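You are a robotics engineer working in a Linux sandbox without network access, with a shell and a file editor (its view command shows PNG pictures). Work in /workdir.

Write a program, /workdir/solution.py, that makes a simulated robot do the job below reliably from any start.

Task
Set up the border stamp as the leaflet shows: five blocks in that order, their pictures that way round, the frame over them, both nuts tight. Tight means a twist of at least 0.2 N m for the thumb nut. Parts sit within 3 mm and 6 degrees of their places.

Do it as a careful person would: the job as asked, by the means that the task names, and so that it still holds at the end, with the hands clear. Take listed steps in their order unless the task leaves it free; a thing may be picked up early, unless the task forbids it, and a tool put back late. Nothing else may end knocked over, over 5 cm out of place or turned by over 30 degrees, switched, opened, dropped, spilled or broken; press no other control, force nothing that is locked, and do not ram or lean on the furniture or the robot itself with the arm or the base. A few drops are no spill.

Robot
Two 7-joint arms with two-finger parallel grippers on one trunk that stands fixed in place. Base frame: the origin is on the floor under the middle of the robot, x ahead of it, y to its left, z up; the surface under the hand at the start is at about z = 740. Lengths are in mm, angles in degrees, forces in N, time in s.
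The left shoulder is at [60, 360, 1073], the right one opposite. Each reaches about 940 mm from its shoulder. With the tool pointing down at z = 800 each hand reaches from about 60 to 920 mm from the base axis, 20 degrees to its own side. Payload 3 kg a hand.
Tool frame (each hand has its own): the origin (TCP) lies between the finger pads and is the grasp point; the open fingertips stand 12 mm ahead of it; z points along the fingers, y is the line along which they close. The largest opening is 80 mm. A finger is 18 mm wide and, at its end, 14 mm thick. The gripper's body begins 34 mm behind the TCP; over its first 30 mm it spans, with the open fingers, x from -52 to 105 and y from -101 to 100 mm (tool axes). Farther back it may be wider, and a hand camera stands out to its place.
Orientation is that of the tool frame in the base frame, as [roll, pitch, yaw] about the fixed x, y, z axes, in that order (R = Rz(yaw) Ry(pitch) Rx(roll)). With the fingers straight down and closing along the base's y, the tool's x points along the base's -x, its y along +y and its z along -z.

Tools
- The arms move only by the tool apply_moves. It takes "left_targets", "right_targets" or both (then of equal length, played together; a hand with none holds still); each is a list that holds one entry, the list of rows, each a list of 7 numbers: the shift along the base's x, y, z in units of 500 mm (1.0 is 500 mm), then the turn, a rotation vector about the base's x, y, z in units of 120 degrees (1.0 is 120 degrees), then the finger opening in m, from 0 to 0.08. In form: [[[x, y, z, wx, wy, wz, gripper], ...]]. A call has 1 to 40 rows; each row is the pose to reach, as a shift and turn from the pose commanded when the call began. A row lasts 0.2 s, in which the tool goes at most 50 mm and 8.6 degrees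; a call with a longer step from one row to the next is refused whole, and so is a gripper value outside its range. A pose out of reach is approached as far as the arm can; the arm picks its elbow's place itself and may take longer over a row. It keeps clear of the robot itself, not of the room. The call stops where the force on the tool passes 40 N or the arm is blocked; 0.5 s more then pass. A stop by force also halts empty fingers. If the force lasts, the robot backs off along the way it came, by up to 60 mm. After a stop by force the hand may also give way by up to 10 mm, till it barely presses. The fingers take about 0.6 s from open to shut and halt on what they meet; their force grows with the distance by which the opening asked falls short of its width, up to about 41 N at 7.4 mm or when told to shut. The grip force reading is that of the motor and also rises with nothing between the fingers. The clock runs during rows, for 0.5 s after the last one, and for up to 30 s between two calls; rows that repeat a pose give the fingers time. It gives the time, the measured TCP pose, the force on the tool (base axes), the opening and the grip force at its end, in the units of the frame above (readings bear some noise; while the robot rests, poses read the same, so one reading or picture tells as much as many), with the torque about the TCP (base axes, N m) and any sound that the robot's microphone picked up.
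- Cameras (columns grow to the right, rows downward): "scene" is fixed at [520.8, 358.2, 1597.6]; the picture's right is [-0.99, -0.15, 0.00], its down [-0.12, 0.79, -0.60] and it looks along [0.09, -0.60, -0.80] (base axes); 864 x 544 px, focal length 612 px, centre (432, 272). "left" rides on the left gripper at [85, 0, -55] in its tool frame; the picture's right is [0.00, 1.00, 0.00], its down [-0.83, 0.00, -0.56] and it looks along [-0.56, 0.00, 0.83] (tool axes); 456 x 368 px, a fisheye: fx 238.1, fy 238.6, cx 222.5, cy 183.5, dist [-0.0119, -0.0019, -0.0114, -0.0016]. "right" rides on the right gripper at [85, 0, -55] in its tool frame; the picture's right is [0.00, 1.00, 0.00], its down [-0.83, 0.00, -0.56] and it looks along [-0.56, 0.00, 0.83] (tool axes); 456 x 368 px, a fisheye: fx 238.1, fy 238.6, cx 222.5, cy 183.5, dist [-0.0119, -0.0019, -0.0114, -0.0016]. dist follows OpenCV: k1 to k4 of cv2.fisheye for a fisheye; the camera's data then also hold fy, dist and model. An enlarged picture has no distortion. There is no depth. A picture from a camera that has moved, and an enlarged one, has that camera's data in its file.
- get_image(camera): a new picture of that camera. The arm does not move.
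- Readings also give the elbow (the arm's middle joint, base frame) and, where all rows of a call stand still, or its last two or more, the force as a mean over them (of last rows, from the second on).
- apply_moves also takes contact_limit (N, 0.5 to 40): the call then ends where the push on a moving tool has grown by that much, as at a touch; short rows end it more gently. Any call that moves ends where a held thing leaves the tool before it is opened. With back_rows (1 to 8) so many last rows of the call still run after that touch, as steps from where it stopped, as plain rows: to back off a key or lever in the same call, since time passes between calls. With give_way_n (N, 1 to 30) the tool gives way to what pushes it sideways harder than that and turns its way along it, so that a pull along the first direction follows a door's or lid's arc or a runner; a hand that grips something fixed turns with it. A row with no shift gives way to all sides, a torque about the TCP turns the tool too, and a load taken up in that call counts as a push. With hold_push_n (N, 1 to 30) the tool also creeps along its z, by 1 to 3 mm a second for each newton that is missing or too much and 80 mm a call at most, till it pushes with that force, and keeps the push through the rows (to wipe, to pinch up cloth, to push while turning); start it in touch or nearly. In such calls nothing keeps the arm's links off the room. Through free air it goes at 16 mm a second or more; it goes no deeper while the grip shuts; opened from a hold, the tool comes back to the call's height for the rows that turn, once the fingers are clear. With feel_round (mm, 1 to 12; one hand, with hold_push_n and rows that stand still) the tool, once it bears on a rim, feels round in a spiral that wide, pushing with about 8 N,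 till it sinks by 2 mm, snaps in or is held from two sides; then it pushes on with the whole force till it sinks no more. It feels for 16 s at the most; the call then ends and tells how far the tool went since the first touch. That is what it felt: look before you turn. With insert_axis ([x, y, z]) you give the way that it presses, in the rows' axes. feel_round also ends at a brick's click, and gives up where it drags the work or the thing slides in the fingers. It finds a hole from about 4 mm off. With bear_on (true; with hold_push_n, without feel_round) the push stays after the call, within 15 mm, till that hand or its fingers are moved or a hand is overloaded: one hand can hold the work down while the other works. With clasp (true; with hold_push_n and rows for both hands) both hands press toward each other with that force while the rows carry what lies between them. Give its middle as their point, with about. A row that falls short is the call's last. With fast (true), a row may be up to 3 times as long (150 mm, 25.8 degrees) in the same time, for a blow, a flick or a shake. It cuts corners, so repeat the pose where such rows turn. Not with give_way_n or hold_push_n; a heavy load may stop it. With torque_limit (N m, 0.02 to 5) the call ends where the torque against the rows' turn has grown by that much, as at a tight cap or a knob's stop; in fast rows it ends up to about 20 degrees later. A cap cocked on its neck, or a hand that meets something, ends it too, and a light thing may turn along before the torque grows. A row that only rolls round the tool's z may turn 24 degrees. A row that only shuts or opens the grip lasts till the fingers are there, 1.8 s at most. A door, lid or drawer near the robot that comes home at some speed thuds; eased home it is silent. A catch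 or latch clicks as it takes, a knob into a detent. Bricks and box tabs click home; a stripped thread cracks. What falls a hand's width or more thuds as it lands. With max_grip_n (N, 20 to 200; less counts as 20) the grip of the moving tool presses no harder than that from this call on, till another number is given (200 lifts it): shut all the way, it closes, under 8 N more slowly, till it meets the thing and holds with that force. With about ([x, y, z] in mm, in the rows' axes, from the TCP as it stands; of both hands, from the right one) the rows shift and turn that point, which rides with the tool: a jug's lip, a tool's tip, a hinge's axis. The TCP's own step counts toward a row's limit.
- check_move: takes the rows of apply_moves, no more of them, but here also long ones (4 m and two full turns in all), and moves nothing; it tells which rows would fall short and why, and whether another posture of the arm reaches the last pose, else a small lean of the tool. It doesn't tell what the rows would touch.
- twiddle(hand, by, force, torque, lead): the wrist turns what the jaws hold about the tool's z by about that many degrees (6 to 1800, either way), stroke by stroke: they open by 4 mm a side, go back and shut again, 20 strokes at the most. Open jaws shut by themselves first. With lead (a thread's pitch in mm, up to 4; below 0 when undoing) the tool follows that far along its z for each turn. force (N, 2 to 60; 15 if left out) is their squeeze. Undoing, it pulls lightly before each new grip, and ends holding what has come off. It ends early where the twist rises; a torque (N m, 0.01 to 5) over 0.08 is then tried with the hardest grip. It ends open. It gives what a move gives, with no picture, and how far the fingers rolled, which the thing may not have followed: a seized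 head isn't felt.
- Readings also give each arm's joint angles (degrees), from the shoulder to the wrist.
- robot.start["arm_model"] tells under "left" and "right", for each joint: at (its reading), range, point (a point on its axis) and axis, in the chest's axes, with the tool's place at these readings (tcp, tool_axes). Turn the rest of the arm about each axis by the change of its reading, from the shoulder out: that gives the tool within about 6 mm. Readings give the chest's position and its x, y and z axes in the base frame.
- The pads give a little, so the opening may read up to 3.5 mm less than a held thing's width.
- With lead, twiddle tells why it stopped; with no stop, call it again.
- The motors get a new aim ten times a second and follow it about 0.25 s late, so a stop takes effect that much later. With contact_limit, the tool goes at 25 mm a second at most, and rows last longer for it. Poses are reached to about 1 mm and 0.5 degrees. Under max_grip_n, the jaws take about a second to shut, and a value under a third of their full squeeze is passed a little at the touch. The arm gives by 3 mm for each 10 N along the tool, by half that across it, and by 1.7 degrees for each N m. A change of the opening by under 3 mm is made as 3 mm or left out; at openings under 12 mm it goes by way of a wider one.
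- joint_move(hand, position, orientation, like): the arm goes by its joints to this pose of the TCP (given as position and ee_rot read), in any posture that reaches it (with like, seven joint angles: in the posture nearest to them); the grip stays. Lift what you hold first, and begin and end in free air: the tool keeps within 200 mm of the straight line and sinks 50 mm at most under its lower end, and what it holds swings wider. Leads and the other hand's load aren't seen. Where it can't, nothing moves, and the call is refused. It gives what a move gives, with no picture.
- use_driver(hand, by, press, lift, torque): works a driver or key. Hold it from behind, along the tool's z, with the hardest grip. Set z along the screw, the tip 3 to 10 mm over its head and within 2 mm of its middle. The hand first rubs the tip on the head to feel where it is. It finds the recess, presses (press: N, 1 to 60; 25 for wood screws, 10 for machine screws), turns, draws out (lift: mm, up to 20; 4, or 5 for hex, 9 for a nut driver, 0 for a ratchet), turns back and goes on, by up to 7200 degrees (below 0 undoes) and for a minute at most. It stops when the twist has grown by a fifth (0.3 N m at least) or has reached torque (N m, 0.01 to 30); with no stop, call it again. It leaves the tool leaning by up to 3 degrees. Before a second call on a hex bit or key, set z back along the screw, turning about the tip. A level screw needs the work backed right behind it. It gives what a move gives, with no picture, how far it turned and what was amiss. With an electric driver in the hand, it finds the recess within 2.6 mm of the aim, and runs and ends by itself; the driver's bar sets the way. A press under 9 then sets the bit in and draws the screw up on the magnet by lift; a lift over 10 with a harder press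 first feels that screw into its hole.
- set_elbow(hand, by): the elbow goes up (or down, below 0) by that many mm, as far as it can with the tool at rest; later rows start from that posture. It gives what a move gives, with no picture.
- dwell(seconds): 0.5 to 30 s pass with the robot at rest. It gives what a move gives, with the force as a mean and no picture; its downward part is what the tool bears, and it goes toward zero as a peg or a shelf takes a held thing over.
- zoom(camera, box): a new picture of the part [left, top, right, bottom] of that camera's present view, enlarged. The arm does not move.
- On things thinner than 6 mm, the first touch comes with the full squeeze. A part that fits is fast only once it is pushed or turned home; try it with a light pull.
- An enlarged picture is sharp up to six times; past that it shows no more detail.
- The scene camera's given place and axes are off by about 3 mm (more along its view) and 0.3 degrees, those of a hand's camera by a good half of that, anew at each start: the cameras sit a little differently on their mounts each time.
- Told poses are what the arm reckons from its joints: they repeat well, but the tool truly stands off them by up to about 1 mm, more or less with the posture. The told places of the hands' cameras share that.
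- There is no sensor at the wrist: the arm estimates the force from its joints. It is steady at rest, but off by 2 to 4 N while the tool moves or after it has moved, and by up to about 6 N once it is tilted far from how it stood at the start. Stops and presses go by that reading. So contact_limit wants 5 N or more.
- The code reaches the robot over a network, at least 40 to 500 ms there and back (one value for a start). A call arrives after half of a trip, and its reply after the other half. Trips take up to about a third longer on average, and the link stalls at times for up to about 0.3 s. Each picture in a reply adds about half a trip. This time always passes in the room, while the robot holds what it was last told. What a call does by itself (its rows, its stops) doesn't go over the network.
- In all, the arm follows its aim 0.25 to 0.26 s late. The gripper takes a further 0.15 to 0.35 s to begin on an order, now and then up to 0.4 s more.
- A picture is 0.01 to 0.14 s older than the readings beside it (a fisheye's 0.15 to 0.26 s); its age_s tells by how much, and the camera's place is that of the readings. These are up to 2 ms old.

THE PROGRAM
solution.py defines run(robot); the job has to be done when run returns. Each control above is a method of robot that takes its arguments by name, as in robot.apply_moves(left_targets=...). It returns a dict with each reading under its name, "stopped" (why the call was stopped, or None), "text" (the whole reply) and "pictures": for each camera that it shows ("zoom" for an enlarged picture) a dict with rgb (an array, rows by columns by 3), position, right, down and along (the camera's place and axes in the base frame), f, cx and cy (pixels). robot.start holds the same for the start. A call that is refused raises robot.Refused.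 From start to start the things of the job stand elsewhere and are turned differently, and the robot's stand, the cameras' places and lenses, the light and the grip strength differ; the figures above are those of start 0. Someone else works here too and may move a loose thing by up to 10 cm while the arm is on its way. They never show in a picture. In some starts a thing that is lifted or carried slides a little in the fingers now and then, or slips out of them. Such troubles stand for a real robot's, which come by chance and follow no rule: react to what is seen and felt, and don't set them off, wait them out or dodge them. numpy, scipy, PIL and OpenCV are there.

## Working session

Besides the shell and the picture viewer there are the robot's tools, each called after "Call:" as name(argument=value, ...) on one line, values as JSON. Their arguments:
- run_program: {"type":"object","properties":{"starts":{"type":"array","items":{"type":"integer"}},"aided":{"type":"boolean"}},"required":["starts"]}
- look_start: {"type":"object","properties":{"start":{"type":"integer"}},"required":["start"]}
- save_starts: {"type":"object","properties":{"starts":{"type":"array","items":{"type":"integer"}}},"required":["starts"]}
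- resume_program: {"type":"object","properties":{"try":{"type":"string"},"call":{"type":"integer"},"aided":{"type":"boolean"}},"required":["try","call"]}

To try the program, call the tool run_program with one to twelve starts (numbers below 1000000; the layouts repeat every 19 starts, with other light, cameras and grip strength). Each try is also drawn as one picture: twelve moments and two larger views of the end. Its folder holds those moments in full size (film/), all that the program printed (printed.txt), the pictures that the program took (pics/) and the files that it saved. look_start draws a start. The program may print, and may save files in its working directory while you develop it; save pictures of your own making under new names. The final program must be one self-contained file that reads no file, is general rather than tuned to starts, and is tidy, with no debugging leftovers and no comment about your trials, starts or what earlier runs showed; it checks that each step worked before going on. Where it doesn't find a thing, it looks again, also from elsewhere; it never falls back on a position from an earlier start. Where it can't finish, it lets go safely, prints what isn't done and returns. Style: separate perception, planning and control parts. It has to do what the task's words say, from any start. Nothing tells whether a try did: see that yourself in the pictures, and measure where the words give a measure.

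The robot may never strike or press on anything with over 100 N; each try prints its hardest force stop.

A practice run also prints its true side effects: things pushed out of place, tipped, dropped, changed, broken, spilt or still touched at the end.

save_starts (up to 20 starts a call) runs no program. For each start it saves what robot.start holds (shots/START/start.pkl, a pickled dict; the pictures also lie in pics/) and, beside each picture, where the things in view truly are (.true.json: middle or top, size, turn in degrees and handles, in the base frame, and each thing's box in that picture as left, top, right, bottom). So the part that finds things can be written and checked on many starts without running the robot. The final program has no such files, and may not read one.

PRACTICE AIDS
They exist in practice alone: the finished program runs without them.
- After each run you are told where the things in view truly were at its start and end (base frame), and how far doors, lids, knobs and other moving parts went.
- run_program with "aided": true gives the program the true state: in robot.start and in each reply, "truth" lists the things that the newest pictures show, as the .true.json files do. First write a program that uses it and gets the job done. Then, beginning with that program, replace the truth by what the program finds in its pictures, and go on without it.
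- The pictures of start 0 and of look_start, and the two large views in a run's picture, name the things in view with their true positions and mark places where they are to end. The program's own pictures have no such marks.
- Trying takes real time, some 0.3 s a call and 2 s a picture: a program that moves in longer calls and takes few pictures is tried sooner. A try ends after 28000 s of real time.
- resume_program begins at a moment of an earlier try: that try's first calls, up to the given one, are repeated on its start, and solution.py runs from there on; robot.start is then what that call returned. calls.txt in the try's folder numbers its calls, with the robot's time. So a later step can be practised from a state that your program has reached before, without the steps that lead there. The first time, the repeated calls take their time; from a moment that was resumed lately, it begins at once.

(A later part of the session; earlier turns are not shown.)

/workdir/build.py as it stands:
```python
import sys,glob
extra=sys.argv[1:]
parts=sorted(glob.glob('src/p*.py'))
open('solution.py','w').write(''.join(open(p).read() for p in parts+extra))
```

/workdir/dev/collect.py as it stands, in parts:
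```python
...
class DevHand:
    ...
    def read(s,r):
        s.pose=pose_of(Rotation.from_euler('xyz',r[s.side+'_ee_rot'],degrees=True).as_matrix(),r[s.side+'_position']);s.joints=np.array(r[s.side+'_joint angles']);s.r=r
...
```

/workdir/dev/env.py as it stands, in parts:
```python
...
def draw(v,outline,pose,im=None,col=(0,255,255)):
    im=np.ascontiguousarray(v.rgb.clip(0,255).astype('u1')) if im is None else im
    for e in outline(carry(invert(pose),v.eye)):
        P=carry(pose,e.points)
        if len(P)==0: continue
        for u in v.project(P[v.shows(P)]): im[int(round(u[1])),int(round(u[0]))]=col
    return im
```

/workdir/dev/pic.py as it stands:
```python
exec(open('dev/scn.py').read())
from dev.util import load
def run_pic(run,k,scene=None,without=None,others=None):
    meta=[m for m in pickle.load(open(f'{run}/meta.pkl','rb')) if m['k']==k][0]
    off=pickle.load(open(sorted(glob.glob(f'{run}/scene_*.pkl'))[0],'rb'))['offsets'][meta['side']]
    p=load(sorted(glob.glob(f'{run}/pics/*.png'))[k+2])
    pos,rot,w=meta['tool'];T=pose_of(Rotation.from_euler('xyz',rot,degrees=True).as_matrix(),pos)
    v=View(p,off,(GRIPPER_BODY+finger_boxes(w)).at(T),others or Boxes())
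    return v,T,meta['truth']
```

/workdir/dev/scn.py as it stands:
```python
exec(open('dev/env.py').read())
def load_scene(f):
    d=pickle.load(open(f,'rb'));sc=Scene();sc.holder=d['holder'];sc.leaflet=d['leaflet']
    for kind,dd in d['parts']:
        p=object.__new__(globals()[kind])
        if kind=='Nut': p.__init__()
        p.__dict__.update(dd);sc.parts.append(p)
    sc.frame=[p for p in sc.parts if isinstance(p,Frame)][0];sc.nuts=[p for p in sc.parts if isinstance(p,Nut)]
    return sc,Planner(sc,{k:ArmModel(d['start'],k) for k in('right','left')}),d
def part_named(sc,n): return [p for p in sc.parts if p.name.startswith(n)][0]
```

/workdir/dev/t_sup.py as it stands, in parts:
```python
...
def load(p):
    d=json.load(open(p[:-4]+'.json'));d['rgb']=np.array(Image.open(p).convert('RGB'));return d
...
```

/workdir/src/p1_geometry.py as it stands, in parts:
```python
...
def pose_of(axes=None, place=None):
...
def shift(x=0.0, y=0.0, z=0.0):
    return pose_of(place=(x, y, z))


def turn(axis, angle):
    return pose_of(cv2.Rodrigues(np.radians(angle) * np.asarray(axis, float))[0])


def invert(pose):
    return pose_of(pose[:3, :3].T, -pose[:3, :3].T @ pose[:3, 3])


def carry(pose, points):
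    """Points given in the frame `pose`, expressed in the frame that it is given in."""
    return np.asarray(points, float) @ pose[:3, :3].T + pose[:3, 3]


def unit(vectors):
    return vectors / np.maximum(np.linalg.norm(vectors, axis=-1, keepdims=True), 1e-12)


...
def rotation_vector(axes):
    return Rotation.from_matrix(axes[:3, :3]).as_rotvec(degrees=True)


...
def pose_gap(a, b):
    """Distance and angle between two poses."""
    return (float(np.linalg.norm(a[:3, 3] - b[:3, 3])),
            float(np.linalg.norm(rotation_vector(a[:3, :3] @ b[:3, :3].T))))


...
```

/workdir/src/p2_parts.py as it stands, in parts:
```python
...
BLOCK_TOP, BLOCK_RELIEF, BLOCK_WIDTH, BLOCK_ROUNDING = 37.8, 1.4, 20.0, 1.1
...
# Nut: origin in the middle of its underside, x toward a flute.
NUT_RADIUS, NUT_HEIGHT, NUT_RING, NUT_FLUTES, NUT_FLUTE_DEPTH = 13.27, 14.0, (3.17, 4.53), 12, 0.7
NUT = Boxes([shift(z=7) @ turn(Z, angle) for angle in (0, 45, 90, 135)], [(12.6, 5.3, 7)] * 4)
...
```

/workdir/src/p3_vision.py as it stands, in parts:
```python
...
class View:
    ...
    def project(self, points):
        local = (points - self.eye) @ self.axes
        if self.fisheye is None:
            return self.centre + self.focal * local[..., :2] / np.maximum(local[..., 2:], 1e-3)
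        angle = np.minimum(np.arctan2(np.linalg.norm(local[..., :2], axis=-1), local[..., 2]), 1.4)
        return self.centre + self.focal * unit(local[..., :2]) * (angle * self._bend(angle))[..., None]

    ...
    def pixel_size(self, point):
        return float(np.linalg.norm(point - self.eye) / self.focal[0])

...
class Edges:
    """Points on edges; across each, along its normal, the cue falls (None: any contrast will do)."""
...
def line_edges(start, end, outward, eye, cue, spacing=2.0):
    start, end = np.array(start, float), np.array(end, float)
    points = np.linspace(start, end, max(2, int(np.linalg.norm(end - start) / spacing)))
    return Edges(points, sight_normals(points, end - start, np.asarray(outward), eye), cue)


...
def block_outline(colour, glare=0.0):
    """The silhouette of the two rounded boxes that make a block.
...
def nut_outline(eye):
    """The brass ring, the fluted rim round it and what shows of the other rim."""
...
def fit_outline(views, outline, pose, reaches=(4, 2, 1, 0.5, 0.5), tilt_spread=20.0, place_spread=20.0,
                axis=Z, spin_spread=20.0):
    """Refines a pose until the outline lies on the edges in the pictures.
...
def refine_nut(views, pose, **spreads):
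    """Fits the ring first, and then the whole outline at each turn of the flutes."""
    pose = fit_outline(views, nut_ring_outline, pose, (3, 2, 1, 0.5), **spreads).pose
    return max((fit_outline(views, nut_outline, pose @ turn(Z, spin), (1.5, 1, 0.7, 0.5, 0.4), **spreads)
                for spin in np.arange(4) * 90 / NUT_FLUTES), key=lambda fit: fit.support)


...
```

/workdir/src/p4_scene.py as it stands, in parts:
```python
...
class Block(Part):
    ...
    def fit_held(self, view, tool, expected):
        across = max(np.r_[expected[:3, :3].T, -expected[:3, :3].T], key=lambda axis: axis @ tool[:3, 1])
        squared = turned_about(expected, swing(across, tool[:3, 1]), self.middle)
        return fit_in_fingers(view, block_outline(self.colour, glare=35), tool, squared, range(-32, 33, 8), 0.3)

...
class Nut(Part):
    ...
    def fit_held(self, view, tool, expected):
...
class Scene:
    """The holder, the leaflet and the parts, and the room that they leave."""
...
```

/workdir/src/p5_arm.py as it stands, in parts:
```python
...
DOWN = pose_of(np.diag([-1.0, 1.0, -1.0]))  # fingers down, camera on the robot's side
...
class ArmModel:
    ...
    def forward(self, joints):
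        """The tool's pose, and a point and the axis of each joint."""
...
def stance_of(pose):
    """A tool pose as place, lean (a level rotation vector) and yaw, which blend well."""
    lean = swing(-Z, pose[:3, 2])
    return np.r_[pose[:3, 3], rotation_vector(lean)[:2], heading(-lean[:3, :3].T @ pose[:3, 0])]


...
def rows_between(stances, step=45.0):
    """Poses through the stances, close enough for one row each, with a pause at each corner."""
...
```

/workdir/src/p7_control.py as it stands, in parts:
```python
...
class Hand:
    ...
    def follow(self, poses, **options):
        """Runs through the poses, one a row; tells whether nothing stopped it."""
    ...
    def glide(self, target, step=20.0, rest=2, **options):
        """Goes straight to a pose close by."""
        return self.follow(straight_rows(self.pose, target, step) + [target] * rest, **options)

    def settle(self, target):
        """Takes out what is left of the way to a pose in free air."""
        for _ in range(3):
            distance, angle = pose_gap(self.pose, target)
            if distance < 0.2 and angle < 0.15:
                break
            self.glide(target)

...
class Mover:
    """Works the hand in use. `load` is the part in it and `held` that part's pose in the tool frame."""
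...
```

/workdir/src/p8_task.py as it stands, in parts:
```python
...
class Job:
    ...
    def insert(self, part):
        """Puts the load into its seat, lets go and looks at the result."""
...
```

View /workdir/tmp.png

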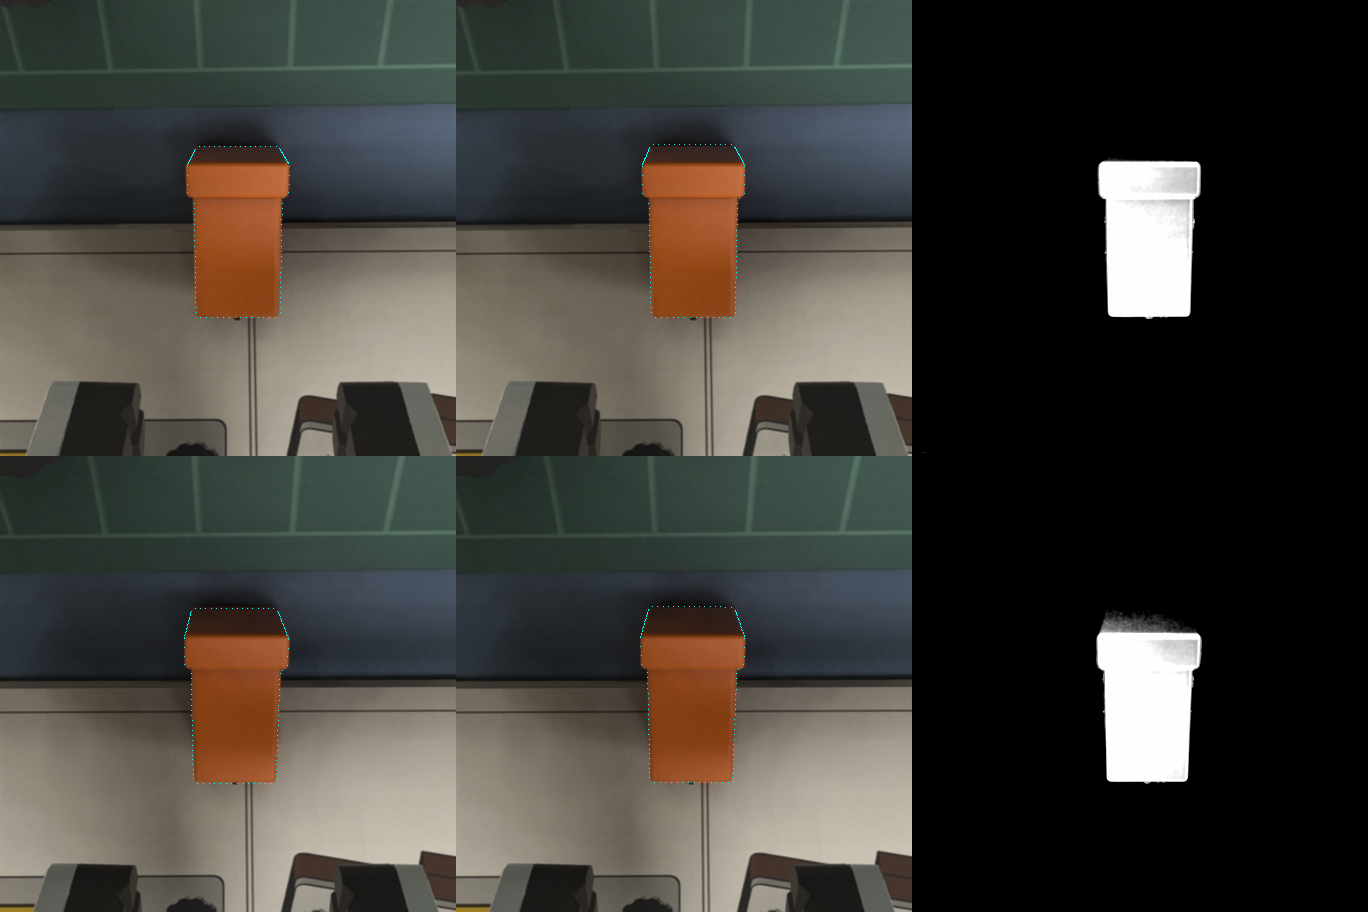

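```bash
cd /workdir; cat > dev/exp4.py <<'E'

def run(robot):
    sc=Scene();m=Mover(robot,sc);h=m.hands['left'];m.hand=h;arm=h.arm
    arm.STRETCH=730
    def stretch(T):
        b=carry(T,(0,0,-arm.wrist_behind))-arm.shoulder;al=b@T[:3,2]
        return np.hypot(al,np.sqrt(b@b-al**2)-arm.wrist_beside)
    h.follow(rows_between([stance_of(h.pose),stance_of(shift(600,400,950)@DOWN)]))
    for lean,yaw in ((25,0),(40,170)):
        R=turn(Y,-lean)@turn(Z,yaw)@DOWN
        T0=shift(700,400,840)@R
        s0,s1=stance_of(h.pose),stance_of(T0)
        h.follow(rows_between([s0,s1]));h.settle(T0)
        for want in (690,700,706,710,713,716,719,722):
            x=min(np.arange(700,1100,0.5),key=lambda x:abs(stretch(shift(x,400,840)@R)-want))
            T=shift(x,400,840)@R
            row=[*((T[:3,3]-h.pose[:3,3])/500).tolist(),*(rotation_vector(T[:3,:3]@h.pose[:3,:3].T)/120).tolist(),0.08]
            c=robot.check_move(left_targets=[[row]])
            h.glide(T,step=10)
            j=h.joints;pts=arm.forward(j)[1]
            print(lean,yaw,want,x,np.round(pose_gap(h.pose,T),1),j.round(),round(np.linalg.norm(pts[4]-arm.shoulder)),h.stopped,c['text'][:150].replace('\n','|'))
        h.glide(T0)
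E
python3 build.py dev/base.py dev/exp4.py
```

```text
(no output)
```

Call:
run_program(starts=[10], aided=true)

```text
start 10: the program ran to its end; ended at 51 s after 46 calls; force stops 0; side effects: none; picture: runs/020_start10/film.png
truly, at the start (base frame, mm): orange carrot block middle [741.0, -418.0, 767.0], turned -152.0 degrees; yellow flower block middle [798.0, -183.0, 767.0], turned 2.0 degrees; pink rabbit block middle [762.0, -236.0, 767.0], turned 124.0 degrees; blue egg block middle [850.0, 32.0, 751.0], turned 36.0 degrees; red heart block middle [752.0, -178.0, 767.0], turned 56.0 degrees; clamp frame middle [616.0, -149.0, 759.0], turned -90.0 degrees; thumb nut middle [646.0, 130.0, 754.0], turned 47.0 degrees; thumb nut middle [701.0, -488.0, 748.0], turned 0.0 degrees; green star block middle [703.0, -329.0, 767.0], turned -90.0 degrees
truly, at the end (base frame, mm): orange carrot block middle [741.0, -418.0, 767.0], turned -152.0 degrees; yellow flower block middle [798.0, -183.0, 767.0], turned 2.0 degrees; pink rabbit block middle [762.0, -236.0, 767.0], turned 124.0 degrees; blue egg block middle [850.0, 32.0, 751.0], turned 36.0 degrees; red heart block middle [752.0, -178.0, 767.0], turned 56.0 degrees; clamp frame middle [616.0, -149.0, 759.0], turned -90.0 degrees; thumb nut middle [646.0, 130.0, 754.0], turned 47.0 degrees; thumb nut middle [701.0, -488.0, 748.0], turned 0.0 degrees; green star block middle [703.0, -329.0, 767.0], turned -90.0 degrees; t-shirt leaflet middle [1042.0, 680.0, 873.0], turned -90.0 degrees
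8. 53. 13. 35. -9.] 701 None every row is in reach
25 0 706 927.5 [1.  0.3] [ 1. 70. -8. 49. 12. 37. -8.] 706 None every row is in reach
25 0 710 931.5 [1.1 0.3] [ 1. 73. -8. 44. 12. 39. -7.] 711 None every row is in reach
25 0 713 934.5 [1.4 0.3] [ 1. 74. -8. 42. 12. 40. -7.] 713 None every row is in reach
25 0 716 937.5 [0.6 0.3] [ 0. 76. -8. 38. 12. 41. -7.] 716 None every row is in reach
25 0 719 940.5 [0.5 0.4] [-0. 81. -8. 29. 11. 46. -6.] 719 None every row is in reach
25 0 722 943.5 [3.4 0.4] [-0. 81. -8. 29. 11. 46. -6.] 719 None left hand would fall short: row 1 (row 1: the arm is stretched; short by 3.0 mm and 0.0 degrees; no clear posture reaches the last pose from here)
40 170 690 937.0 [42.6  0.3] [ 30.  73. -48.  70.  91.  26. 119.] 668 None left hand would fall short: row 1 (row 1: joint 7 at its end (1 is at the shoulder); short by 43.0 mm and 0.0 degrees; another posture of the arm reac
40 170 700 947.5 [53.1  0.3] [ 30.  73. -48.  70.  91.  26. 119.] 668 None left hand would fall short: row 1 (row 1: joint 7 at its end (1 is at the shoulder); short by 52.0 mm and 0.0 degrees; another posture of the arm reac
40 170 706 953.5 [57.4  0.3] [ 30.  73. -48.  70.  90.  26. 119.] 669 None left hand would fall short: row 1 (row 1: joint 7 at its end (1 is at the shoulder); short by 58.0 mm and 0.0 degrees; another posture of the arm reac
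40 170 710 957.5 [60.4  0.3] [ 30.  73. -48.  70.  90.  26. 120.] 670 None left hand would fall short: row 1 (row 1: joint 7 at its end (1 is at the shoulder); short by 60.0 mm and 0.0 degrees; another posture of the arm reac
40 170 713 960.5 [62.   0.9] [ 30.  73. -48.  69.  91.  26. 119.] 671 None left hand would fall short: row 1 (row 1: joint 7 at its end (1 is at the shoulder); short by 62.0 mm and 0.0 degrees; another posture of the arm reac
40 170 716 963.5 [65.2  0.8] [ 30.  73. -48.  69.  91.  26. 119.] 671 None left hand would fall short: row 1 (row 1: joint 7 at its end (1 is at the shoulder); short by 64.0 mm and 1.0 degrees; another posture of the arm reac
40 170 719 966.5 [67.5  0.8] [ 30.  73. -48.  69.  90.  26. 119.] 672 None left hand would fall short: row 1 (row 1: joint 7 at its end (1 is at the shoulder); short by 67.0 mm and 1.0 degrees; another posture of the arm reac
40 170 722 969.5 [69.5  0.8] [ 30.  74. -48.  69.  90.  26. 119.] 672 None left hand would fall short: row 1 (row 1: joint 7 at its end (1 is at the shoulder); short by 69.0 mm and 1.0 degrees; no clear posture reaches the la
```

```bash
cd /workdir
cat > /tmp/a.py <<'E'
import sys;sys.path.insert(0,'.')
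exec(open('dev/pic.py').read())
for s in (0,3,4,10,18):
    M=pickle.load(open(f'runs/019_start{s}/meta.pkl','rb'));line=[];last=None
    for m in M:
        if m['tool'] is None: continue
        pos,rot,w=m['tool'];T=pose_of(Rotation.from_euler('xyz',rot,degrees=True).as_matrix(),pos)
        near=[t for t in m['truth'] if np.linalg.norm(np.subtract(t['centre'],pos))<30]
        if near and (w<27 or 42<w<45):
            c=carry(invert(T),near[0]['centre'])
            if last is not None and last[0]==m['k']-1 and np.linalg.norm(c-last[1])>1.3: line.append(f"{m['k']}:{near[0]['name'][:5]}{(c-last[1]).round(1)}")
            last=(m['k'],c)
    print(s,' '.join(line))
E
python3 /tmp/a.py; grep -n -A400 "STEP left nut" runs/019_start3/out.txt | cut -c1-330 | head -60
```

```text
0 36:yello[ 1.5  1.4 -0.1] 54:blue [ 1.4 -1.1 -0. ] 61:red h[ 0.6  1.2 -0.2] 74:thumb[1.6 0.9 0.2] 104:thumb[2.3 0.4 1. ] 106:thumb[-1.2  0.8 -0.1]
3 70:red h[-0.9 -0.9  0.4]
4 60:blue [ 1.3  0.4 -0.4]
10 
18 56:pink [0.7 1.5 0.1]
117:[315 p89 t507] STEP left nut right lean0 open41 seat
118-[317 p90 t512]  see left nut 1 r0.96 [674.  81. 755.] err[-0.7 -0.3  0.9] yaw180 tilt0/0 
119-[324 p90 t524]  picked w 25.9
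120-[325 p91 t524]  load h0.95 [1.3 0.5] err[-0.9 -0.1  0.2] yaw150 tilt0/0 w 25.9
121-[327 p92 t528]  load h0.93 [0.9 0.5] err[ 0.3 -2.2  0.8] yaw150 tilt1/0 w 25.9
122-[332 p93 t534]  load h0.98 [0.2 0.2] err[ 0.8 -1.6  0.1] yaw150 tilt0/0 w 25.9
123-[333 p94 t534]  stud [-0.7 -0.1 -0.1]
124-[338 p94 t542]  lowered 5.0
125-[341 p95 t545]  load h0.96 [0.9 0.2] err[ 0.4 -1.3  0.5] yaw150 tilt1/0 w 25.9
126-[346 p96 t552]  load h0.96 [0.8 0.3] err[ 0.7 -1.7  0.9] yaw150 tilt0/0 w 25.9
127-[347 p97 t552]  stud [-0.5  0.1  0. ]
128-[352 p97 t559]  lowered 5.0
129-[353 p97 t565]    stopped: apply_moves stopped in row 3 (right hand): it sank and bears again, or is held from two sides; the commanded pose is now the measured one 
130-[353 p97 t565]  feel ['the right tool went since the first touch: [-2.9, -1.6, -3.7]', 'stopped in row 3 (right hand): it sank and bears again, or is held from two sides; the commanded pose is now the measured one']
131-[356 p98 t569]  see left nut 1 r0.95 [697. -51. 812.] err[ 0.7 -1.6  1.4] yaw150 tilt0/0 
132-[358 p99 t570]  see left nut 1 r0.96 [697. -50. 812.] err[ 1.  -0.8  1.1] yaw151 tilt0/0 
133-[360 p100 t574]  see left nut 2 r0.92 [697. -49. 811.] err[ 0.9  0.2 -0.3] yaw150 tilt0/0 
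134-[362 p101 t578]  see left nut 1 r0.95 [697. -51. 813.] err[ 0.8 -1.7  1.5] yaw150 tilt0/0 
135-[368 p101 t652]  twiddle False [696.5 -49.4 820.9  -0.1  -0.2 -91.5] ['fingers rolled: 1080.0', 'strokes: 7']
136-[372 p102 t657]  see left nut 1 r0.95 [697. -49. 809.] err[-0.  -0.1  0.5] yaw59 tilt0/0 
137-[375 p103 t666]  see left nut 2 r0.94 [697. -50. 808.] err[ 0.  -0.6 -0.3] yaw59 tilt0/0 
138-[377 p104 t670]  see left nut 1 r0.97 [697. -51. 809.] err[ 0.1 -1.9  1.5] yaw60 tilt0/0 
139-[383 p104 t744]  twiddle False [697.1 -49.9 818.6  -0.   -0.7 -90.9] ['fingers rolled: 1080.0', 'strokes: 7']
140-[387 p105 t749]  see left nut 1 r0.95 [697. -49. 806.] err[0.2 0.4 1. ] yaw59 tilt0/0 
141-[389 p106 t753]  see left nut 2 r0.92 [698. -50. 804.] err[ 0.7 -0.7 -0.7] yaw59 tilt0/0 
142-[391 p107 t757]  see left nut 1 r0.95 [698. -51. 807.] err[ 0.6 -2.3  1.9] yaw89 tilt0/0 
143-[397 p107 t826]  twiddle False [697.9 -49.7 818.6  -0.2   0.1 -89.9] ['fingers rolled: 900.0', 'strokes: 6']
144-[401 p108 t831]  see left nut 1 r0.93 [698. -49. 805.] err[0.2 0.1 0.5] yaw120 tilt0/0 
145-[404 p109 t840]  see left nut 2 r0.92 [699. -50. 804.] err[ 0.6 -0.5 -0.8] yaw149 tilt0/0 
146-[406 p110 t844]  see left nut 1 r0.98 [698. -51. 806.] err[ 0.5 -1.7  0.8] yaw150 tilt0/0 
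147-[412 p110 t882]    stopped: twiddle the twist at the wrist rose to the torque asked for 
148-[412 p110 t882]  twiddle True [698.7 -49.  818.3  -0.    0.2 -56.4] ['fingers rolled: 320.0', 'strokes: 4', 'stopped: the twist at the wrist rose to the torque asked for']
149-[416 p111 t887]  see left nut 1 r0.95 [699. -49. 806.] err[-0.2  0.5  1.2] yaw90 tilt0/0 
150-[418 p112 t891]  see left nut 2 r0.93 [700. -49. 805.] err[ 0.5 -0.5 -0.3] yaw90 tilt0/0 
151-[418 p112 t891] STEP right nut right lean0 open41 seat
152-[420 p113 t894]  see right nut 1 r0.95 [ 587. -339.  755.] err[-0.1  0.   0.8] yaw-120 tilt0/0 
153-[427 p113 t905]  picked w 25.9
154-[428 p114 t905]  load h0.95 [1.1 0.5] err[-1.9  0.1  0.4] yaw-120 tilt0/0 w 25.9
155-[430 p115 t909]  load h0.89 [0.6 0.7] err[ 0.3 -1.8  0.5] yaw-120 tilt1/1 w 25.9
156-[435 p116 t915]  load h0.93 [0.6 0.7] err[ 0.8 -1.   0.8] yaw-120 tilt1/1 w 25.9
157-[436 p117 t915]  stud [ 0.1 -0.4 -0.5]
158-[441 p117 t924]  lowered 1.0
159-[444 p118 t927]  see right nut 1 r0.94 [ 699. -251.  812.] err[ 0.5 -1.7  1.4] yaw-120 tilt0/0 
160-[446 p119 t929]  see right nut 1 r0.94 [ 698. -250.  812.] err[ 0.4 -1.5  1.3] yaw-120 tilt0/0 
161-[452 p119 t1003]  twiddle False [ 697.5 -249.7  821.8    0.1   -0.1 -120.9] ['fingers rolled: 1110.0', 'strokes: 7']
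162-[456 p120 t1009]  see right nut 1 r0.98 [ 698. -250.  807.] err[-0.  -0.9 -0.7] yaw-150 tilt0/0 
163-[458 p121 t1013]  see right nut 2 r0.94 [ 698. -250.  807.] err[ 0.1 -0.9 -0.7] yaw-120 tilt0/0 
164-[460 p122 t1016]  see right nut 1 r0.96 [ 698. -251.  810.] err[ 0.2 -2.2  1.5] yaw-120 tilt0/0 
165-[466 p122 t1091]  twiddle False [ 698.4 -249.8  819.1    0.2    0.7 -121.2] ['fingers rolled: 1110.0', 'strokes: 7']
166-[470 p123 t1096]  see right nut 1 r0.94 [ 699. -249.  806.] err[0.7 1.5 1.5] yaw-178 tilt0/0 
167-[472 p124 t1100]  see right nut 2 r0.93 [ 699. -250.  804.] err[ 0.8  0.1 -0.5] yaw-150 tilt0/0 
168-[474 p125 t1104]  see right nut 1 r0.95 [ 699. -252.  807.] err[ 0.8 -2.2  2.1] yaw-150 tilt0/0 
169-[480 p125 t1174]  twiddle False [ 698.2 -249.8  818.1    0.6   -0.2 -119.8] ['fingers rolled: 930.0', 'strokes: 6']
170-[484 p126 t1179]  see right nut 1 r0.93 [ 698. -250.  805.] err[ 0.4  0.1 -0.1] yaw-150 tilt0/0 
171-[487 p127 t1188]  see right nut 2 r0.92 [ 698. -250.  804.] err[ 0.4 -0.2 -0.7] yaw-120 tilt0/0 
172-[489 p128 t1192]  see right nut 1 r0.98 [ 699. -252.  807.] err[ 0.7 -2.1  1.6] yaw-120 tilt0/0 
173-[495 p128 t1238]    stopped: twiddle the twist at the wrist rose to the torque asked for 
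174-[495 p128 t1238]  twiddle True [ 697.9 -250.9  818.2   -0.     0.1  -28.4] ['fingers rolled: 291.0', 'strokes: 5', 'stopped: the twist at the wrist rose to the torque asked for']
175-[499 p129 t1242]  see right nut 1 r0.94 [ 697. -250.  807.] err[-0.8  0.7  1.6] yaw-150 tilt0/0 
176-[501 p130 t1246]  see right nut 2 r0.94 [ 698. -251.  805.] err[ 0.3  0.2 -0.2] yaw-121 tilt0/0 
```

```bash
cd /workdir; cat > /tmp/a.py <<'E'
import sys;sys.path.insert(0,'.')
exec(open('dev/pic.py').read())
rows=[]
for s in (0,3,4,10,16,18):
    run=f'runs/019_start{s}';M=pickle.load(open(f'{run}/meta.pkl','rb'))
    for m in M:
        if m['tool'] is None or m['cam']!='zoom' or m['k']<10 or m['side']!='right': continue
        nuts=[t for t in m['truth'] if 'nut' in t['name'] and not t['tilt']]
        if not nuts: continue
        v,T,_=run_pic(run,m['k'])
        for t in nuts:
            c=np.array(t['centre'],float)
            if np.abs(v.project(c)-228).max()>70 or v.pixel_size(c)>0.25: continue
            f=refine_nut([v],shift(*c-7*Z),tilt_spread=0.5)
            if f.support<0.85: continue
            d=np.linalg.norm(c-v.eye);u=(c-v.eye)/d
            e=lambda P:(carry(P,7*Z)-c)@u
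            ring=fit_outline([v],nut_ring_outline,f.pose,(1,.5,.4),0.1).pose
            rim=fit_outline([v],lambda eye:nut_outline(eye)[2:],f.pose,(1,.5,.4),0.1).pose
            top=fit_outline([v],lambda eye:nut_outline(eye)[3:],f.pose,(1,.5,.4),0.1).pose
            rows.append((s,m['k'],m['tool'][2]<27,d,np.degrees(np.arcsin(-u[2])),e(f.pose),e(ring),e(rim),e(top)))
R=np.array(rows,float)
for s in np.unique(R[:,0]):
  for name,sel in (('held',R[:,2]>0),('near',(R[:,2]==0)&(R[:,3]<150)),('far',(R[:,2]==0)&(R[:,3]>=150))):
    q=R[sel&(R[:,0]==s)]
    if len(q): print(int(s),name,len(q),'d,el',q[:,3:5].mean(0).round(),'all,ring,rim,top',q[:,5:].mean(0),q[:,5:].std(0))
E
time python3 /tmp/a.py
```

```text
0 held 3 d,el [109.  38.] all,ring,rim,top [ 0.03  1.06 -0.01 -0.03] [0.31 0.14 0.21 0.18]
0 near 11 d,el [145.  54.] all,ring,rim,top [-0.76  0.53 -0.94 -0.93] [0.4  0.3  0.35 0.31]
0 far 16 d,el [168.  60.] all,ring,rim,top [-1.05  0.05 -1.28 -1.51] [0.59 0.48 0.5  0.44]
3 held 6 d,el [107.  37.] all,ring,rim,top [-1.59 -0.63 -1.81 -1.84] [0.58 0.63 0.63 0.67]
3 near 14 d,el [143.  53.] all,ring,rim,top [-1.86 -0.61 -2.05 -2.06] [0.42 0.35 0.42 0.39]
3 far 26 d,el [165.  60.] all,ring,rim,top [-1.34 -0.22 -1.63 -1.8 ] [0.54 0.26 0.5  0.37]
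4 far 4 d,el [166.  59.] all,ring,rim,top [-1.92 -0.42 -2.09 -2.19] [0.3  0.25 0.28 0.22]
10 far 2 d,el [167.  61.] all,ring,rim,top [-1.54  0.05 -1.67 -1.77] [0.07 0.14 0.03 0.  ]
16 far 4 d,el [169.  60.] all,ring,rim,top [-1.56 -0.09 -1.76 -1.81] [0.5  0.41 0.51 0.45]
18 far 4 d,el [167.  61.] all,ring,rim,top [-1.2   0.4  -1.3  -1.41] [0.39 0.35 0.35 0.32]
real	0m15.098s
user	0m13.179s
sys	0m0.702s
```

```bash
cd /workdir; sed -i 's/NUT_FLUTE_DEPTH = 13.27,/NUT_FLUTE_DEPTH = 13.41,/' src/p2_parts.py; cat > dev/held_set.py <<'E'
import sys;sys.path.insert(0,'.')
exec(open('dev/pic.py').read())
def held_blocks(runs,maxtilt=1):
    for run in runs:
        for m in pickle.load(open(f'{run}/meta.pkl','rb')):
            if m['tool'] is None or m['cam']!='zoom' or not 18<m['tool'][2]<21: continue
            near=[t for t in m['truth'] if 'block' in t['name'] and np.linalg.norm(np.subtract(t['centre'],m['tool'][0]))<30]
            if not near or near[0]['tilt']>maxtilt: continue
            t=near[0];v,T,_=run_pic(run,m['k'])
            if v.pixel_size(np.array(t['centre'],float))>0.3: continue
            yield run,m['k'],t['name'].split()[0],v,T,shift(*t['centre'])@turn(Z,t['yaw'])@shift(z=-19.6)
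E
cat > /tmp/a.py <<'E'
exec(open('dev/held_set.py').read())
ims=[];rows=[]
for run,k,col,v,T,P in held_blocks([f'runs/019_start{s}' for s in (0,3,4,10,18)]):
    b=Block(col);f=b.fit_held(v,T,P)
    pit=rotation_vector(f.pose@invert(P))@T[:3,1]
    o=block_outline(col,35)
    sup=[fit_outline([v],o,T@turn(Y,p)@invert(T)@P,(3,2,1,.5,.5),0.1,1.0,T[:3,1],0.1).support for p in (-15,-8,-4,0,4,8,15)]
    rows.append([pit,f.support]+sup)
    if abs(pit)>2.5: print(run[9:],k,col,f'{pit:.1f} {f.support:.2f}',np.round(sup,2));ims.append(draw(v,o,f.pose))
R=np.array(rows);print(len(R),R.mean(0),R.std(0))
ims=(ims+[ims[0]*0]*8)[:8]
cv2.imwrite('tmp.png',cv2.resize(np.vstack([np.hstack(ims[:4]),np.hstack(ims[4:])])[...,::-1],None,fx=.85,fy=.85,interpolation=cv2.INTER_AREA))
E
time python3 /tmp/a.py
```

```text
start0 35 yellow 2.7 0.97 [0.93 0.96 0.96 0.96 1.   1.   0.85]
start0 54 blue 3.5 1.00 [0.   0.51 0.97 0.96 0.96 0.82 0.73]
start3 30 orange -2.7 0.97 [0.95 1.   1.   1.   0.89 0.96 0.8 ]
start3 50 pink 5.3 0.92 [0.72 0.89 0.91 0.9  0.88 0.85 0.56]
start4 49 pink 2.6 1.00 [0.78 0.71 0.99 1.   0.98 0.96 0.73]
start4 54 blue 13.2 0.87 [0.   0.48 0.95 0.95 0.87 0.83 0.69]
start10 46 yellow 3.9 0.95 [0.5  0.44 0.84 0.97 0.97 0.89 0.72]
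start10 53 yellow 21.2 0.96 [0.42 0.41 0.82 0.9  0.91 0.76 0.8 ]
start10 66 pink 5.8 0.98 [0.62 0.48 0.97 0.98 1.   0.96 0.83]
start18 51 pink 2.9 0.97 [0.82 0.94 0.94 0.98 0.95 0.94 0.79]
start18 55 pink 6.4 1.00 [0.9  0.94 1.   1.   1.   0.8  0.7 ]
69 [1.22 0.97 0.61 0.76 0.95 0.95 0.95 0.88 0.75] [3.3  0.04 0.32 0.21 0.06 0.13 0.05 0.07 0.05]
real	0m16.379s
user	0m16.373s
sys	0m0.119s
```

View /workdir/tmp.png

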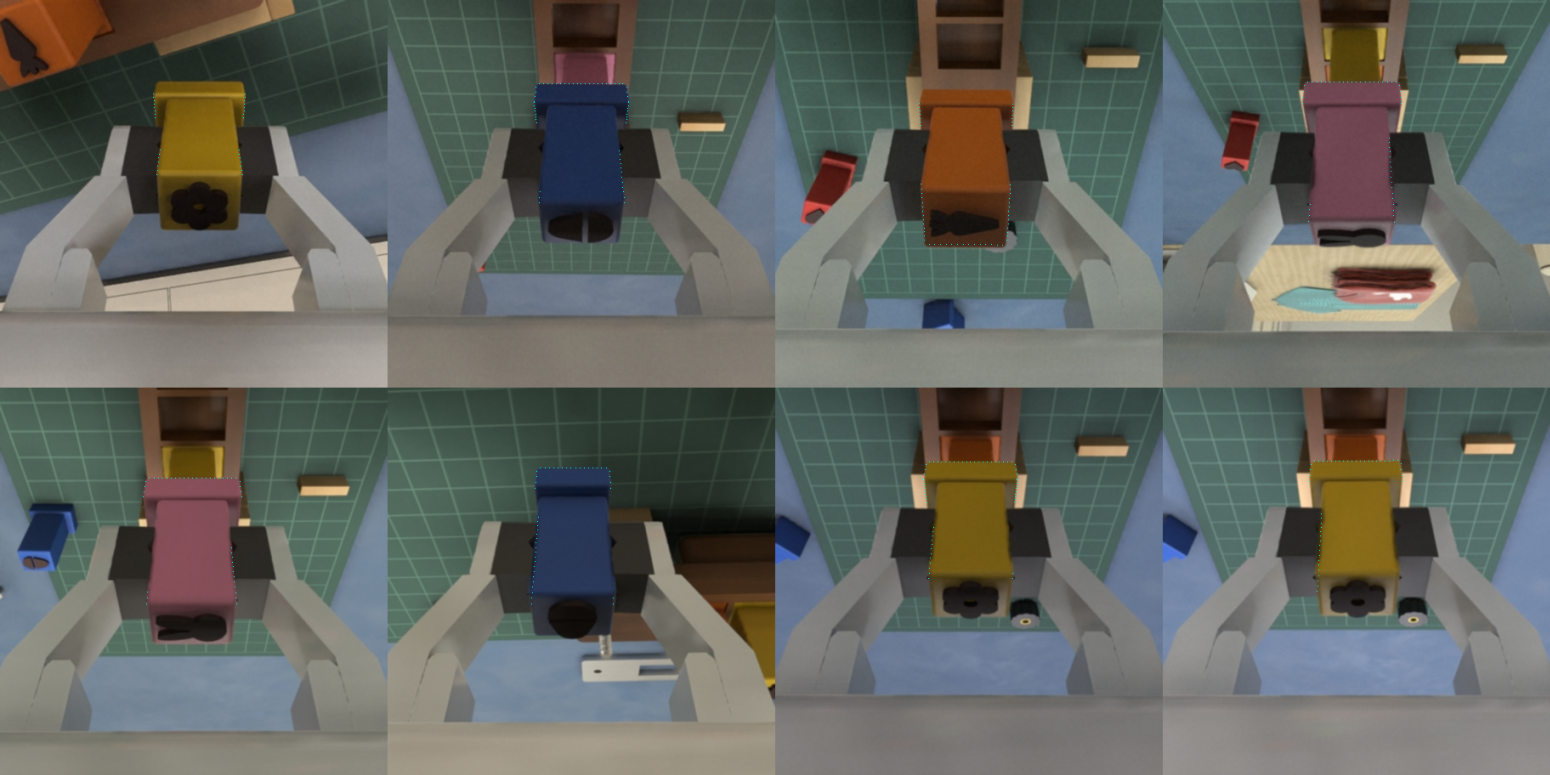

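```bash
cd /workdir; cat > /tmp/a.py <<'E'
exec(open('dev/held_set.py').read())
def face_rim(eye,inner=4.5,which=(0,1)):
    edges=[]
    core=BLOCK_WIDTH/2-0.05-BLOCK_ROUNDING
    if eye[2]<BLOCK_TOP+5: return edges
    for spin in range(0,360,90):
        out,along=turn(Z,spin)[:3,:2].T
        for side in (-1,1):
            mid=core*out+(BLOCK_TOP-BLOCK_ROUNDING)*Z
            e=line_edges(mid+side*inner*along,mid+side*core*along,out+Z,eye,None,0.6)
            crease=(eye-mid)@out>BLOCK_ROUNDING
            if int(crease) in which: edges.append(Edges(e.points+BLOCK_ROUNDING*(unit(out+Z) if crease else e.normals),e.normals,None))
    return edges
data=list(held_blocks([f'runs/019_start{s}' for s in (0,3,4,10,18)]))
rng=np.random.default_rng(0)
for name,extra in (('none',lambda e:[]),('all4.5',face_rim),('crease',lambda e:face_rim(e,4.5,(1,))),('sil',lambda e:face_rim(e,4.5,(0,))),('all2',lambda e:face_rim(e,2))):
    rows=[]
    for run,k,col,v,T,P in data:
        o=lambda eye:block_outline(col,35)(eye)+extra(eye)
        P0=shift(*rng.normal(0,.7,3))@T@turn(Y,rng.normal(0,2))@invert(T)@P
        f=fit_outline([v],o,P0,(3,2,1,.5,.5),0.3,20,T[:3,1],60)
        rows.append([rotation_vector(f.pose@invert(P))@T[:3,1],f.support,*(T[:3,:3].T@(f.pose-P)[:3,3])])
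    R=np.array(rows);print(name,'mean',R.mean(0),'std',R.std(0),'pitch pct',np.percentile(R[:,0],[0,5,25,50,75,95,100]),'minsup',R[:,1].min().round(2))
E
time python3 /tmp/a.py
```

```text
none mean [ 1.19  0.97  0.57 -0.11  0.62] std [3.56 0.06 0.94 0.59 0.64] pitch pct [-5.9  -1.45 -0.34  0.41  1.81  5.61 23.46] minsup 0.67
all4.5 mean [ 2.66  0.95  0.84 -0.09  0.55] std [3.41 0.07 0.99 0.58 0.82] pitch pct [-6.09  0.25  1.15  1.69  2.7   9.86 19.08] minsup 0.73
crease mean [ 2.68  0.96  0.86 -0.09  0.51] std [3.13 0.07 0.99 0.58 0.65] pitch pct [-1.66 -0.15  0.98  1.7   3.03 11.25 12.56] minsup 0.69
sil mean [ 1.57  0.95  0.67 -0.1   0.57] std [4.58 0.06 1.26 0.59 0.52] pitch pct [-3.22 -1.78 -0.27  0.57  1.7   9.26 24.23] minsup 0.65
all2 mean [ 4.1   0.93  1.18 -0.08  0.6 ] std [4.27 0.08 1.55 0.59 0.77] pitch pct [ 0.06  0.7   1.39  2.36  4.79 13.22 18.58] minsup 0.68
real	0m9.341s
user	0m9.098s
sys	0m0.412s
```

```bash
cd /workdir; sed -n '/\[215 p58/,/\[279 /p' runs/019_start4/out.txt | cut -c1-150; grep -c . runs/019_start0/out.txt; grep "holder 0" runs/019_start{0,3}/out.txt | cut -d' ' -f2,5- | tr '\n' ';' | cut -c1-1500
```

```text
[215 p58 t402]  see blue block 1 r0.86 [464.   2. 759.] err[ 0.  -0.4 -0.2] yaw0 tilt5/0 
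[222 p58 t416]  picked w 19.7
[223 p59 t416]  load h1.00 [3.5 6.4] err[0.2 0.8 0. ] yaw0 tilt1/0 w 19.7
[226 p60 t425]  load h0.96 [0.6 1.1] err[ 0.3 -0.4 -1.2] yaw0 tilt1/1 w 19.7
[231 p61 t433]  load h1.00 [0.4 0.6] err[ 0.5 -0.7 -1.3] yaw1 tilt1/0 w 19.7
[232 p62 t433]  holder 0.70 [ 648.4 -199.8  793.3] -90.2
[237 p62 t442]  lowered 5.5
[238 p62 t444] MISHAP there is no free way for the hand
[241 p63 t450]  load h0.86 [2.8 0. ] err[ 0.2 -2.9 -0. ] yaw-0 tilt0/0 w 19.4
[246 p63 t461]  lowered 0.1
[251 p64 t469]  see blue block 1 r1.00 [ 462. -397.  759.] err[ 0.4 -0.8 -0. ] yaw-1 tilt0/0 
[251 p64 t469] STEP blue block right lean0 open35 seat
[253 p65 t471]  see blue block 1 r1.00 [ 463. -397.  759.] err[ 0.8 -0.7 -0.6] yaw-1 tilt0/0 
[257 p65 t480]  picked w 19.7
[258 p66 t480]  load h0.99 [0.8 1. ] err[-0.2 -0.5 -1. ] yaw0 tilt1/1 w 19.7
[260 p67 t485]  load h0.96 [0.4 1. ] err[-0.2 -0.2 -0.5] yaw0 tilt1/1 w 19.7
[265 p68 t492]  load h0.96 [0.2 0.1] err[ 0.7 -0.7 -0.6] yaw-0 tilt0/1 w 19.7
[266 p69 t492]  holder 0.70 [ 648.6 -199.1  792.6] -90.2
[271 p69 t502]  lowered -0.3
[274 p70 t507]  see blue block 1 r1.00 [ 648. -224.  803.] err[ 0.5 -0.3 -1.4] yaw-0 tilt0/0 
[274 p70 t507] MISHAP the hand cannot get at the red block
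[277 p71 t512]  see red block 1 r0.99 [ 808. -149.  751.] err[-0.7 -1.  -0.1] yaw-176 tilt92/92 unoriented
[279 p72 t516]  see red block 2 r0.91 [ 808. -149.  750.] err[-0.6 -0.8 -0.5] yaw-170 tilt92/92 unoriented
147
p2 holder 0.96 [ 650.1 -147.3  792. ] -89.9;p3 holder 0.90 [ 649.3 -148.9  791.9] -89.9;p4 holder 0.93 [ 648.3 -146.9  791.8] -90.0;p5 holder 0.97 [ 647.2 -147.3  792.1] -90.0;p32 holder 0.91 [ 648.5 -147.9  792.5] -89.9;p38 holder 0.93 [ 648.  -147.9  792.5] -89.8;p44 holder 0.80 [ 647.9 -147.4  792.6] -89.8;p57 holder 0.67 [ 647.7 -147.   792.5] -89.8;p63 holder 0.74 [ 647.9 -146.8  792.8] -89.8;p70 holder 0.82 [ 647.5 -147.7  792.5] -89.5;p2 holder 0.98 [ 697.5 -149.1  794.3] -90.2;p3 holder 0.90 [ 697.8 -148.9  794.8] -90.2;p4 holder 0.95 [ 698.4 -149.6  794.8] -90.1;p5 holder 0.95 [ 699.1 -149.4  794.4] -90.2;p32 holder 0.99 [ 698.2 -149.4  792.7] -90.1;p39 holder 0.92 [ 698.3 -148.8  792.8] -90.1;p45 holder 0.93 [ 698.1 -148.7  792.7] -90.1;p52 holder 0.77 [ 698.1 -148.9  792.6] -90.1;p55 holder 0.81 [ 698.9 -148.5  790.2] -90.2;p56 holder 0.80 [ 698.7 -148.9  790.3] -90.3;p66 holder 0.70 [ 698.4 -148.9  792.8] -90.1;p72 holder 0.79 [ 698.6 -148.9  793. ] -90.1;p88 holder 0.88 [ 698.9 -149.3  793.1] -90.4;
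```

```bash
cd /workdir; grep -A3 "lowered" runs/019_start{0,3}/out.txt | grep "see .* block.* 80[0-9]\.\]\|see .* block.* 81[0-9]\.\]\|see frame.* 79" | cut -c15-140; sed -n '/STEP red block right lean0 open35 seat/,/STEP frame right/p' runs/019_start3/out.txt | cut -c1-130 | tail -22
```

```text
0/out.txt-[95 p33 t141]  see orange block 1 r1.00 [648. -97. 804.] err[ 0.7  0.3 -0.7] yaw-0 tilt0/0 
0/out.txt-[123 p39 t180]  see yellow block 1 r1.00 [ 648. -122.  805.] err[1.1 0.1 0.4] yaw-0 tilt0/0 
0/out.txt-[149 p45 t214]  see pink block 1 r1.00 [ 648. -150.  806.] err[ 0.5 -1.6  1.9] yaw1 tilt0/0 
0/out.txt-[151 p46 t216]  see pink block 1 r0.96 [ 648. -147.  803.] err[ 0.9  1.1 -1. ] yaw0 tilt0/0 
0/out.txt-[204 p58 t289]  see blue block 1 r1.00 [ 648. -173.  803.] err[-0.1  1.4 -1.7] yaw1 tilt0/0 
0/out.txt-[230 p64 t324]  see red block 1 r0.92 [ 648. -199.  803.] err[ 1.3  1.  -1.2] yaw0 tilt0/0 
0/out.txt-[258 p71 t362]  see frame 1 r0.99 [ 647. -148.  796.] err[-0.   1.4  0.8] yaw0 tilt0/0 
3/out.txt-[96 p33 t159]  see orange block 1 r1.00 [698. -98. 807.] err[ 0.5 -2.1  2.4] yaw-0 tilt0/0 
3/out.txt-[98 p34 t161]  see orange block 1 r0.99 [699. -98. 807.] err[ 0.6 -2.1  2.2] yaw-0 tilt0/0 
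3/out.txt-[124 p40 t194]  see orange block 1 r1.00 [699. -97. 804.] err[ 0.8 -0.8 -0.5] yaw-1 tilt0/0 
3/out.txt-[150 p46 t233]  see yellow block 1 r0.96 [ 699. -125.  807.] err[ 0.6 -1.7  2.3] yaw-1 tilt7/0 
3/out.txt-[152 p47 t235]  see yellow block 1 r1.00 [ 698. -123.  804.] err[ 0.3 -0.1 -0.7] yaw-0 tilt0/0 
3/out.txt-[179 p53 t276]  see pink block 1 r0.97 [ 698. -152.  806.] err[ 0.4 -3.6  1.8] yaw-0 tilt0/0 
3/out.txt-[181 p54 t278]  see pink block 1 r1.00 [ 699. -149.  805.] err[ 0.6 -1.3  0.1] yaw0 tilt0/0 
3/out.txt-[237 p67 t372]  see blue block 1 r1.00 [ 698. -174.  803.] err[ 0.5 -0.1 -1. ] yaw-0 tilt0/0 
3/out.txt-[263 p73 t412]  see red block 1 r0.98 [ 699. -202.  806.] err[ 0.6 -0.9  1.9] yaw-0 tilt0/0 
3/out.txt-[265 p74 t414]  see red block 1 r0.85 [ 699. -205.  810.] err[ 0.5 -3.6  5.3] yaw-0 tilt0/0 
3/out.txt-[315 p89 t507]  see frame 1 r1.00 [ 699. -149.  796.] err[ 0.9 -0.4  1.1] yaw-1 tilt0/0 
[265 p74 t414] STEP red block right lean0 open35 seat
[267 p75 t415]  see red block 1 r0.73 l0.84 [ 698. -190.  795.] err[ -0.3  11.7 -10. ] yaw-155 tilt52/0 unoriented
[267 p75 t415] MISHAP the red block lies otherwise than it did
[268 p75 t417] MISHAP the hand cannot get at the red block
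[271 p76 t420]  see red block 1 r0.70 l- NOT at [ 698. -190.  795.]
[275 p78 t425]  see red block 1 l- NOT at [ 699. -192.  764.]
[278 p79 t432]  see red block 1 l- NOT at [ 699. -192.  764.]
[284 p81 t452]  see red block 1 l0.93 [ 706. -225.  775.] err[  8.  -23.9 -30.2] yaw173 tilt163/0 unoriented
[287 p82 t462]  see red block 2 r0.41 l1.00 [ 699. -201.  804.] err[ 0.5  0.3 -0.8] yaw-0 tilt0/0 
[289 p83 t466]  see frame 1 r1.00 [ 514. -148.  742.] err[ 0.7 -0.2 -0.7] yaw0 tilt1/0 
[289 p83 t466] STEP frame right lean1 open59 seat
```

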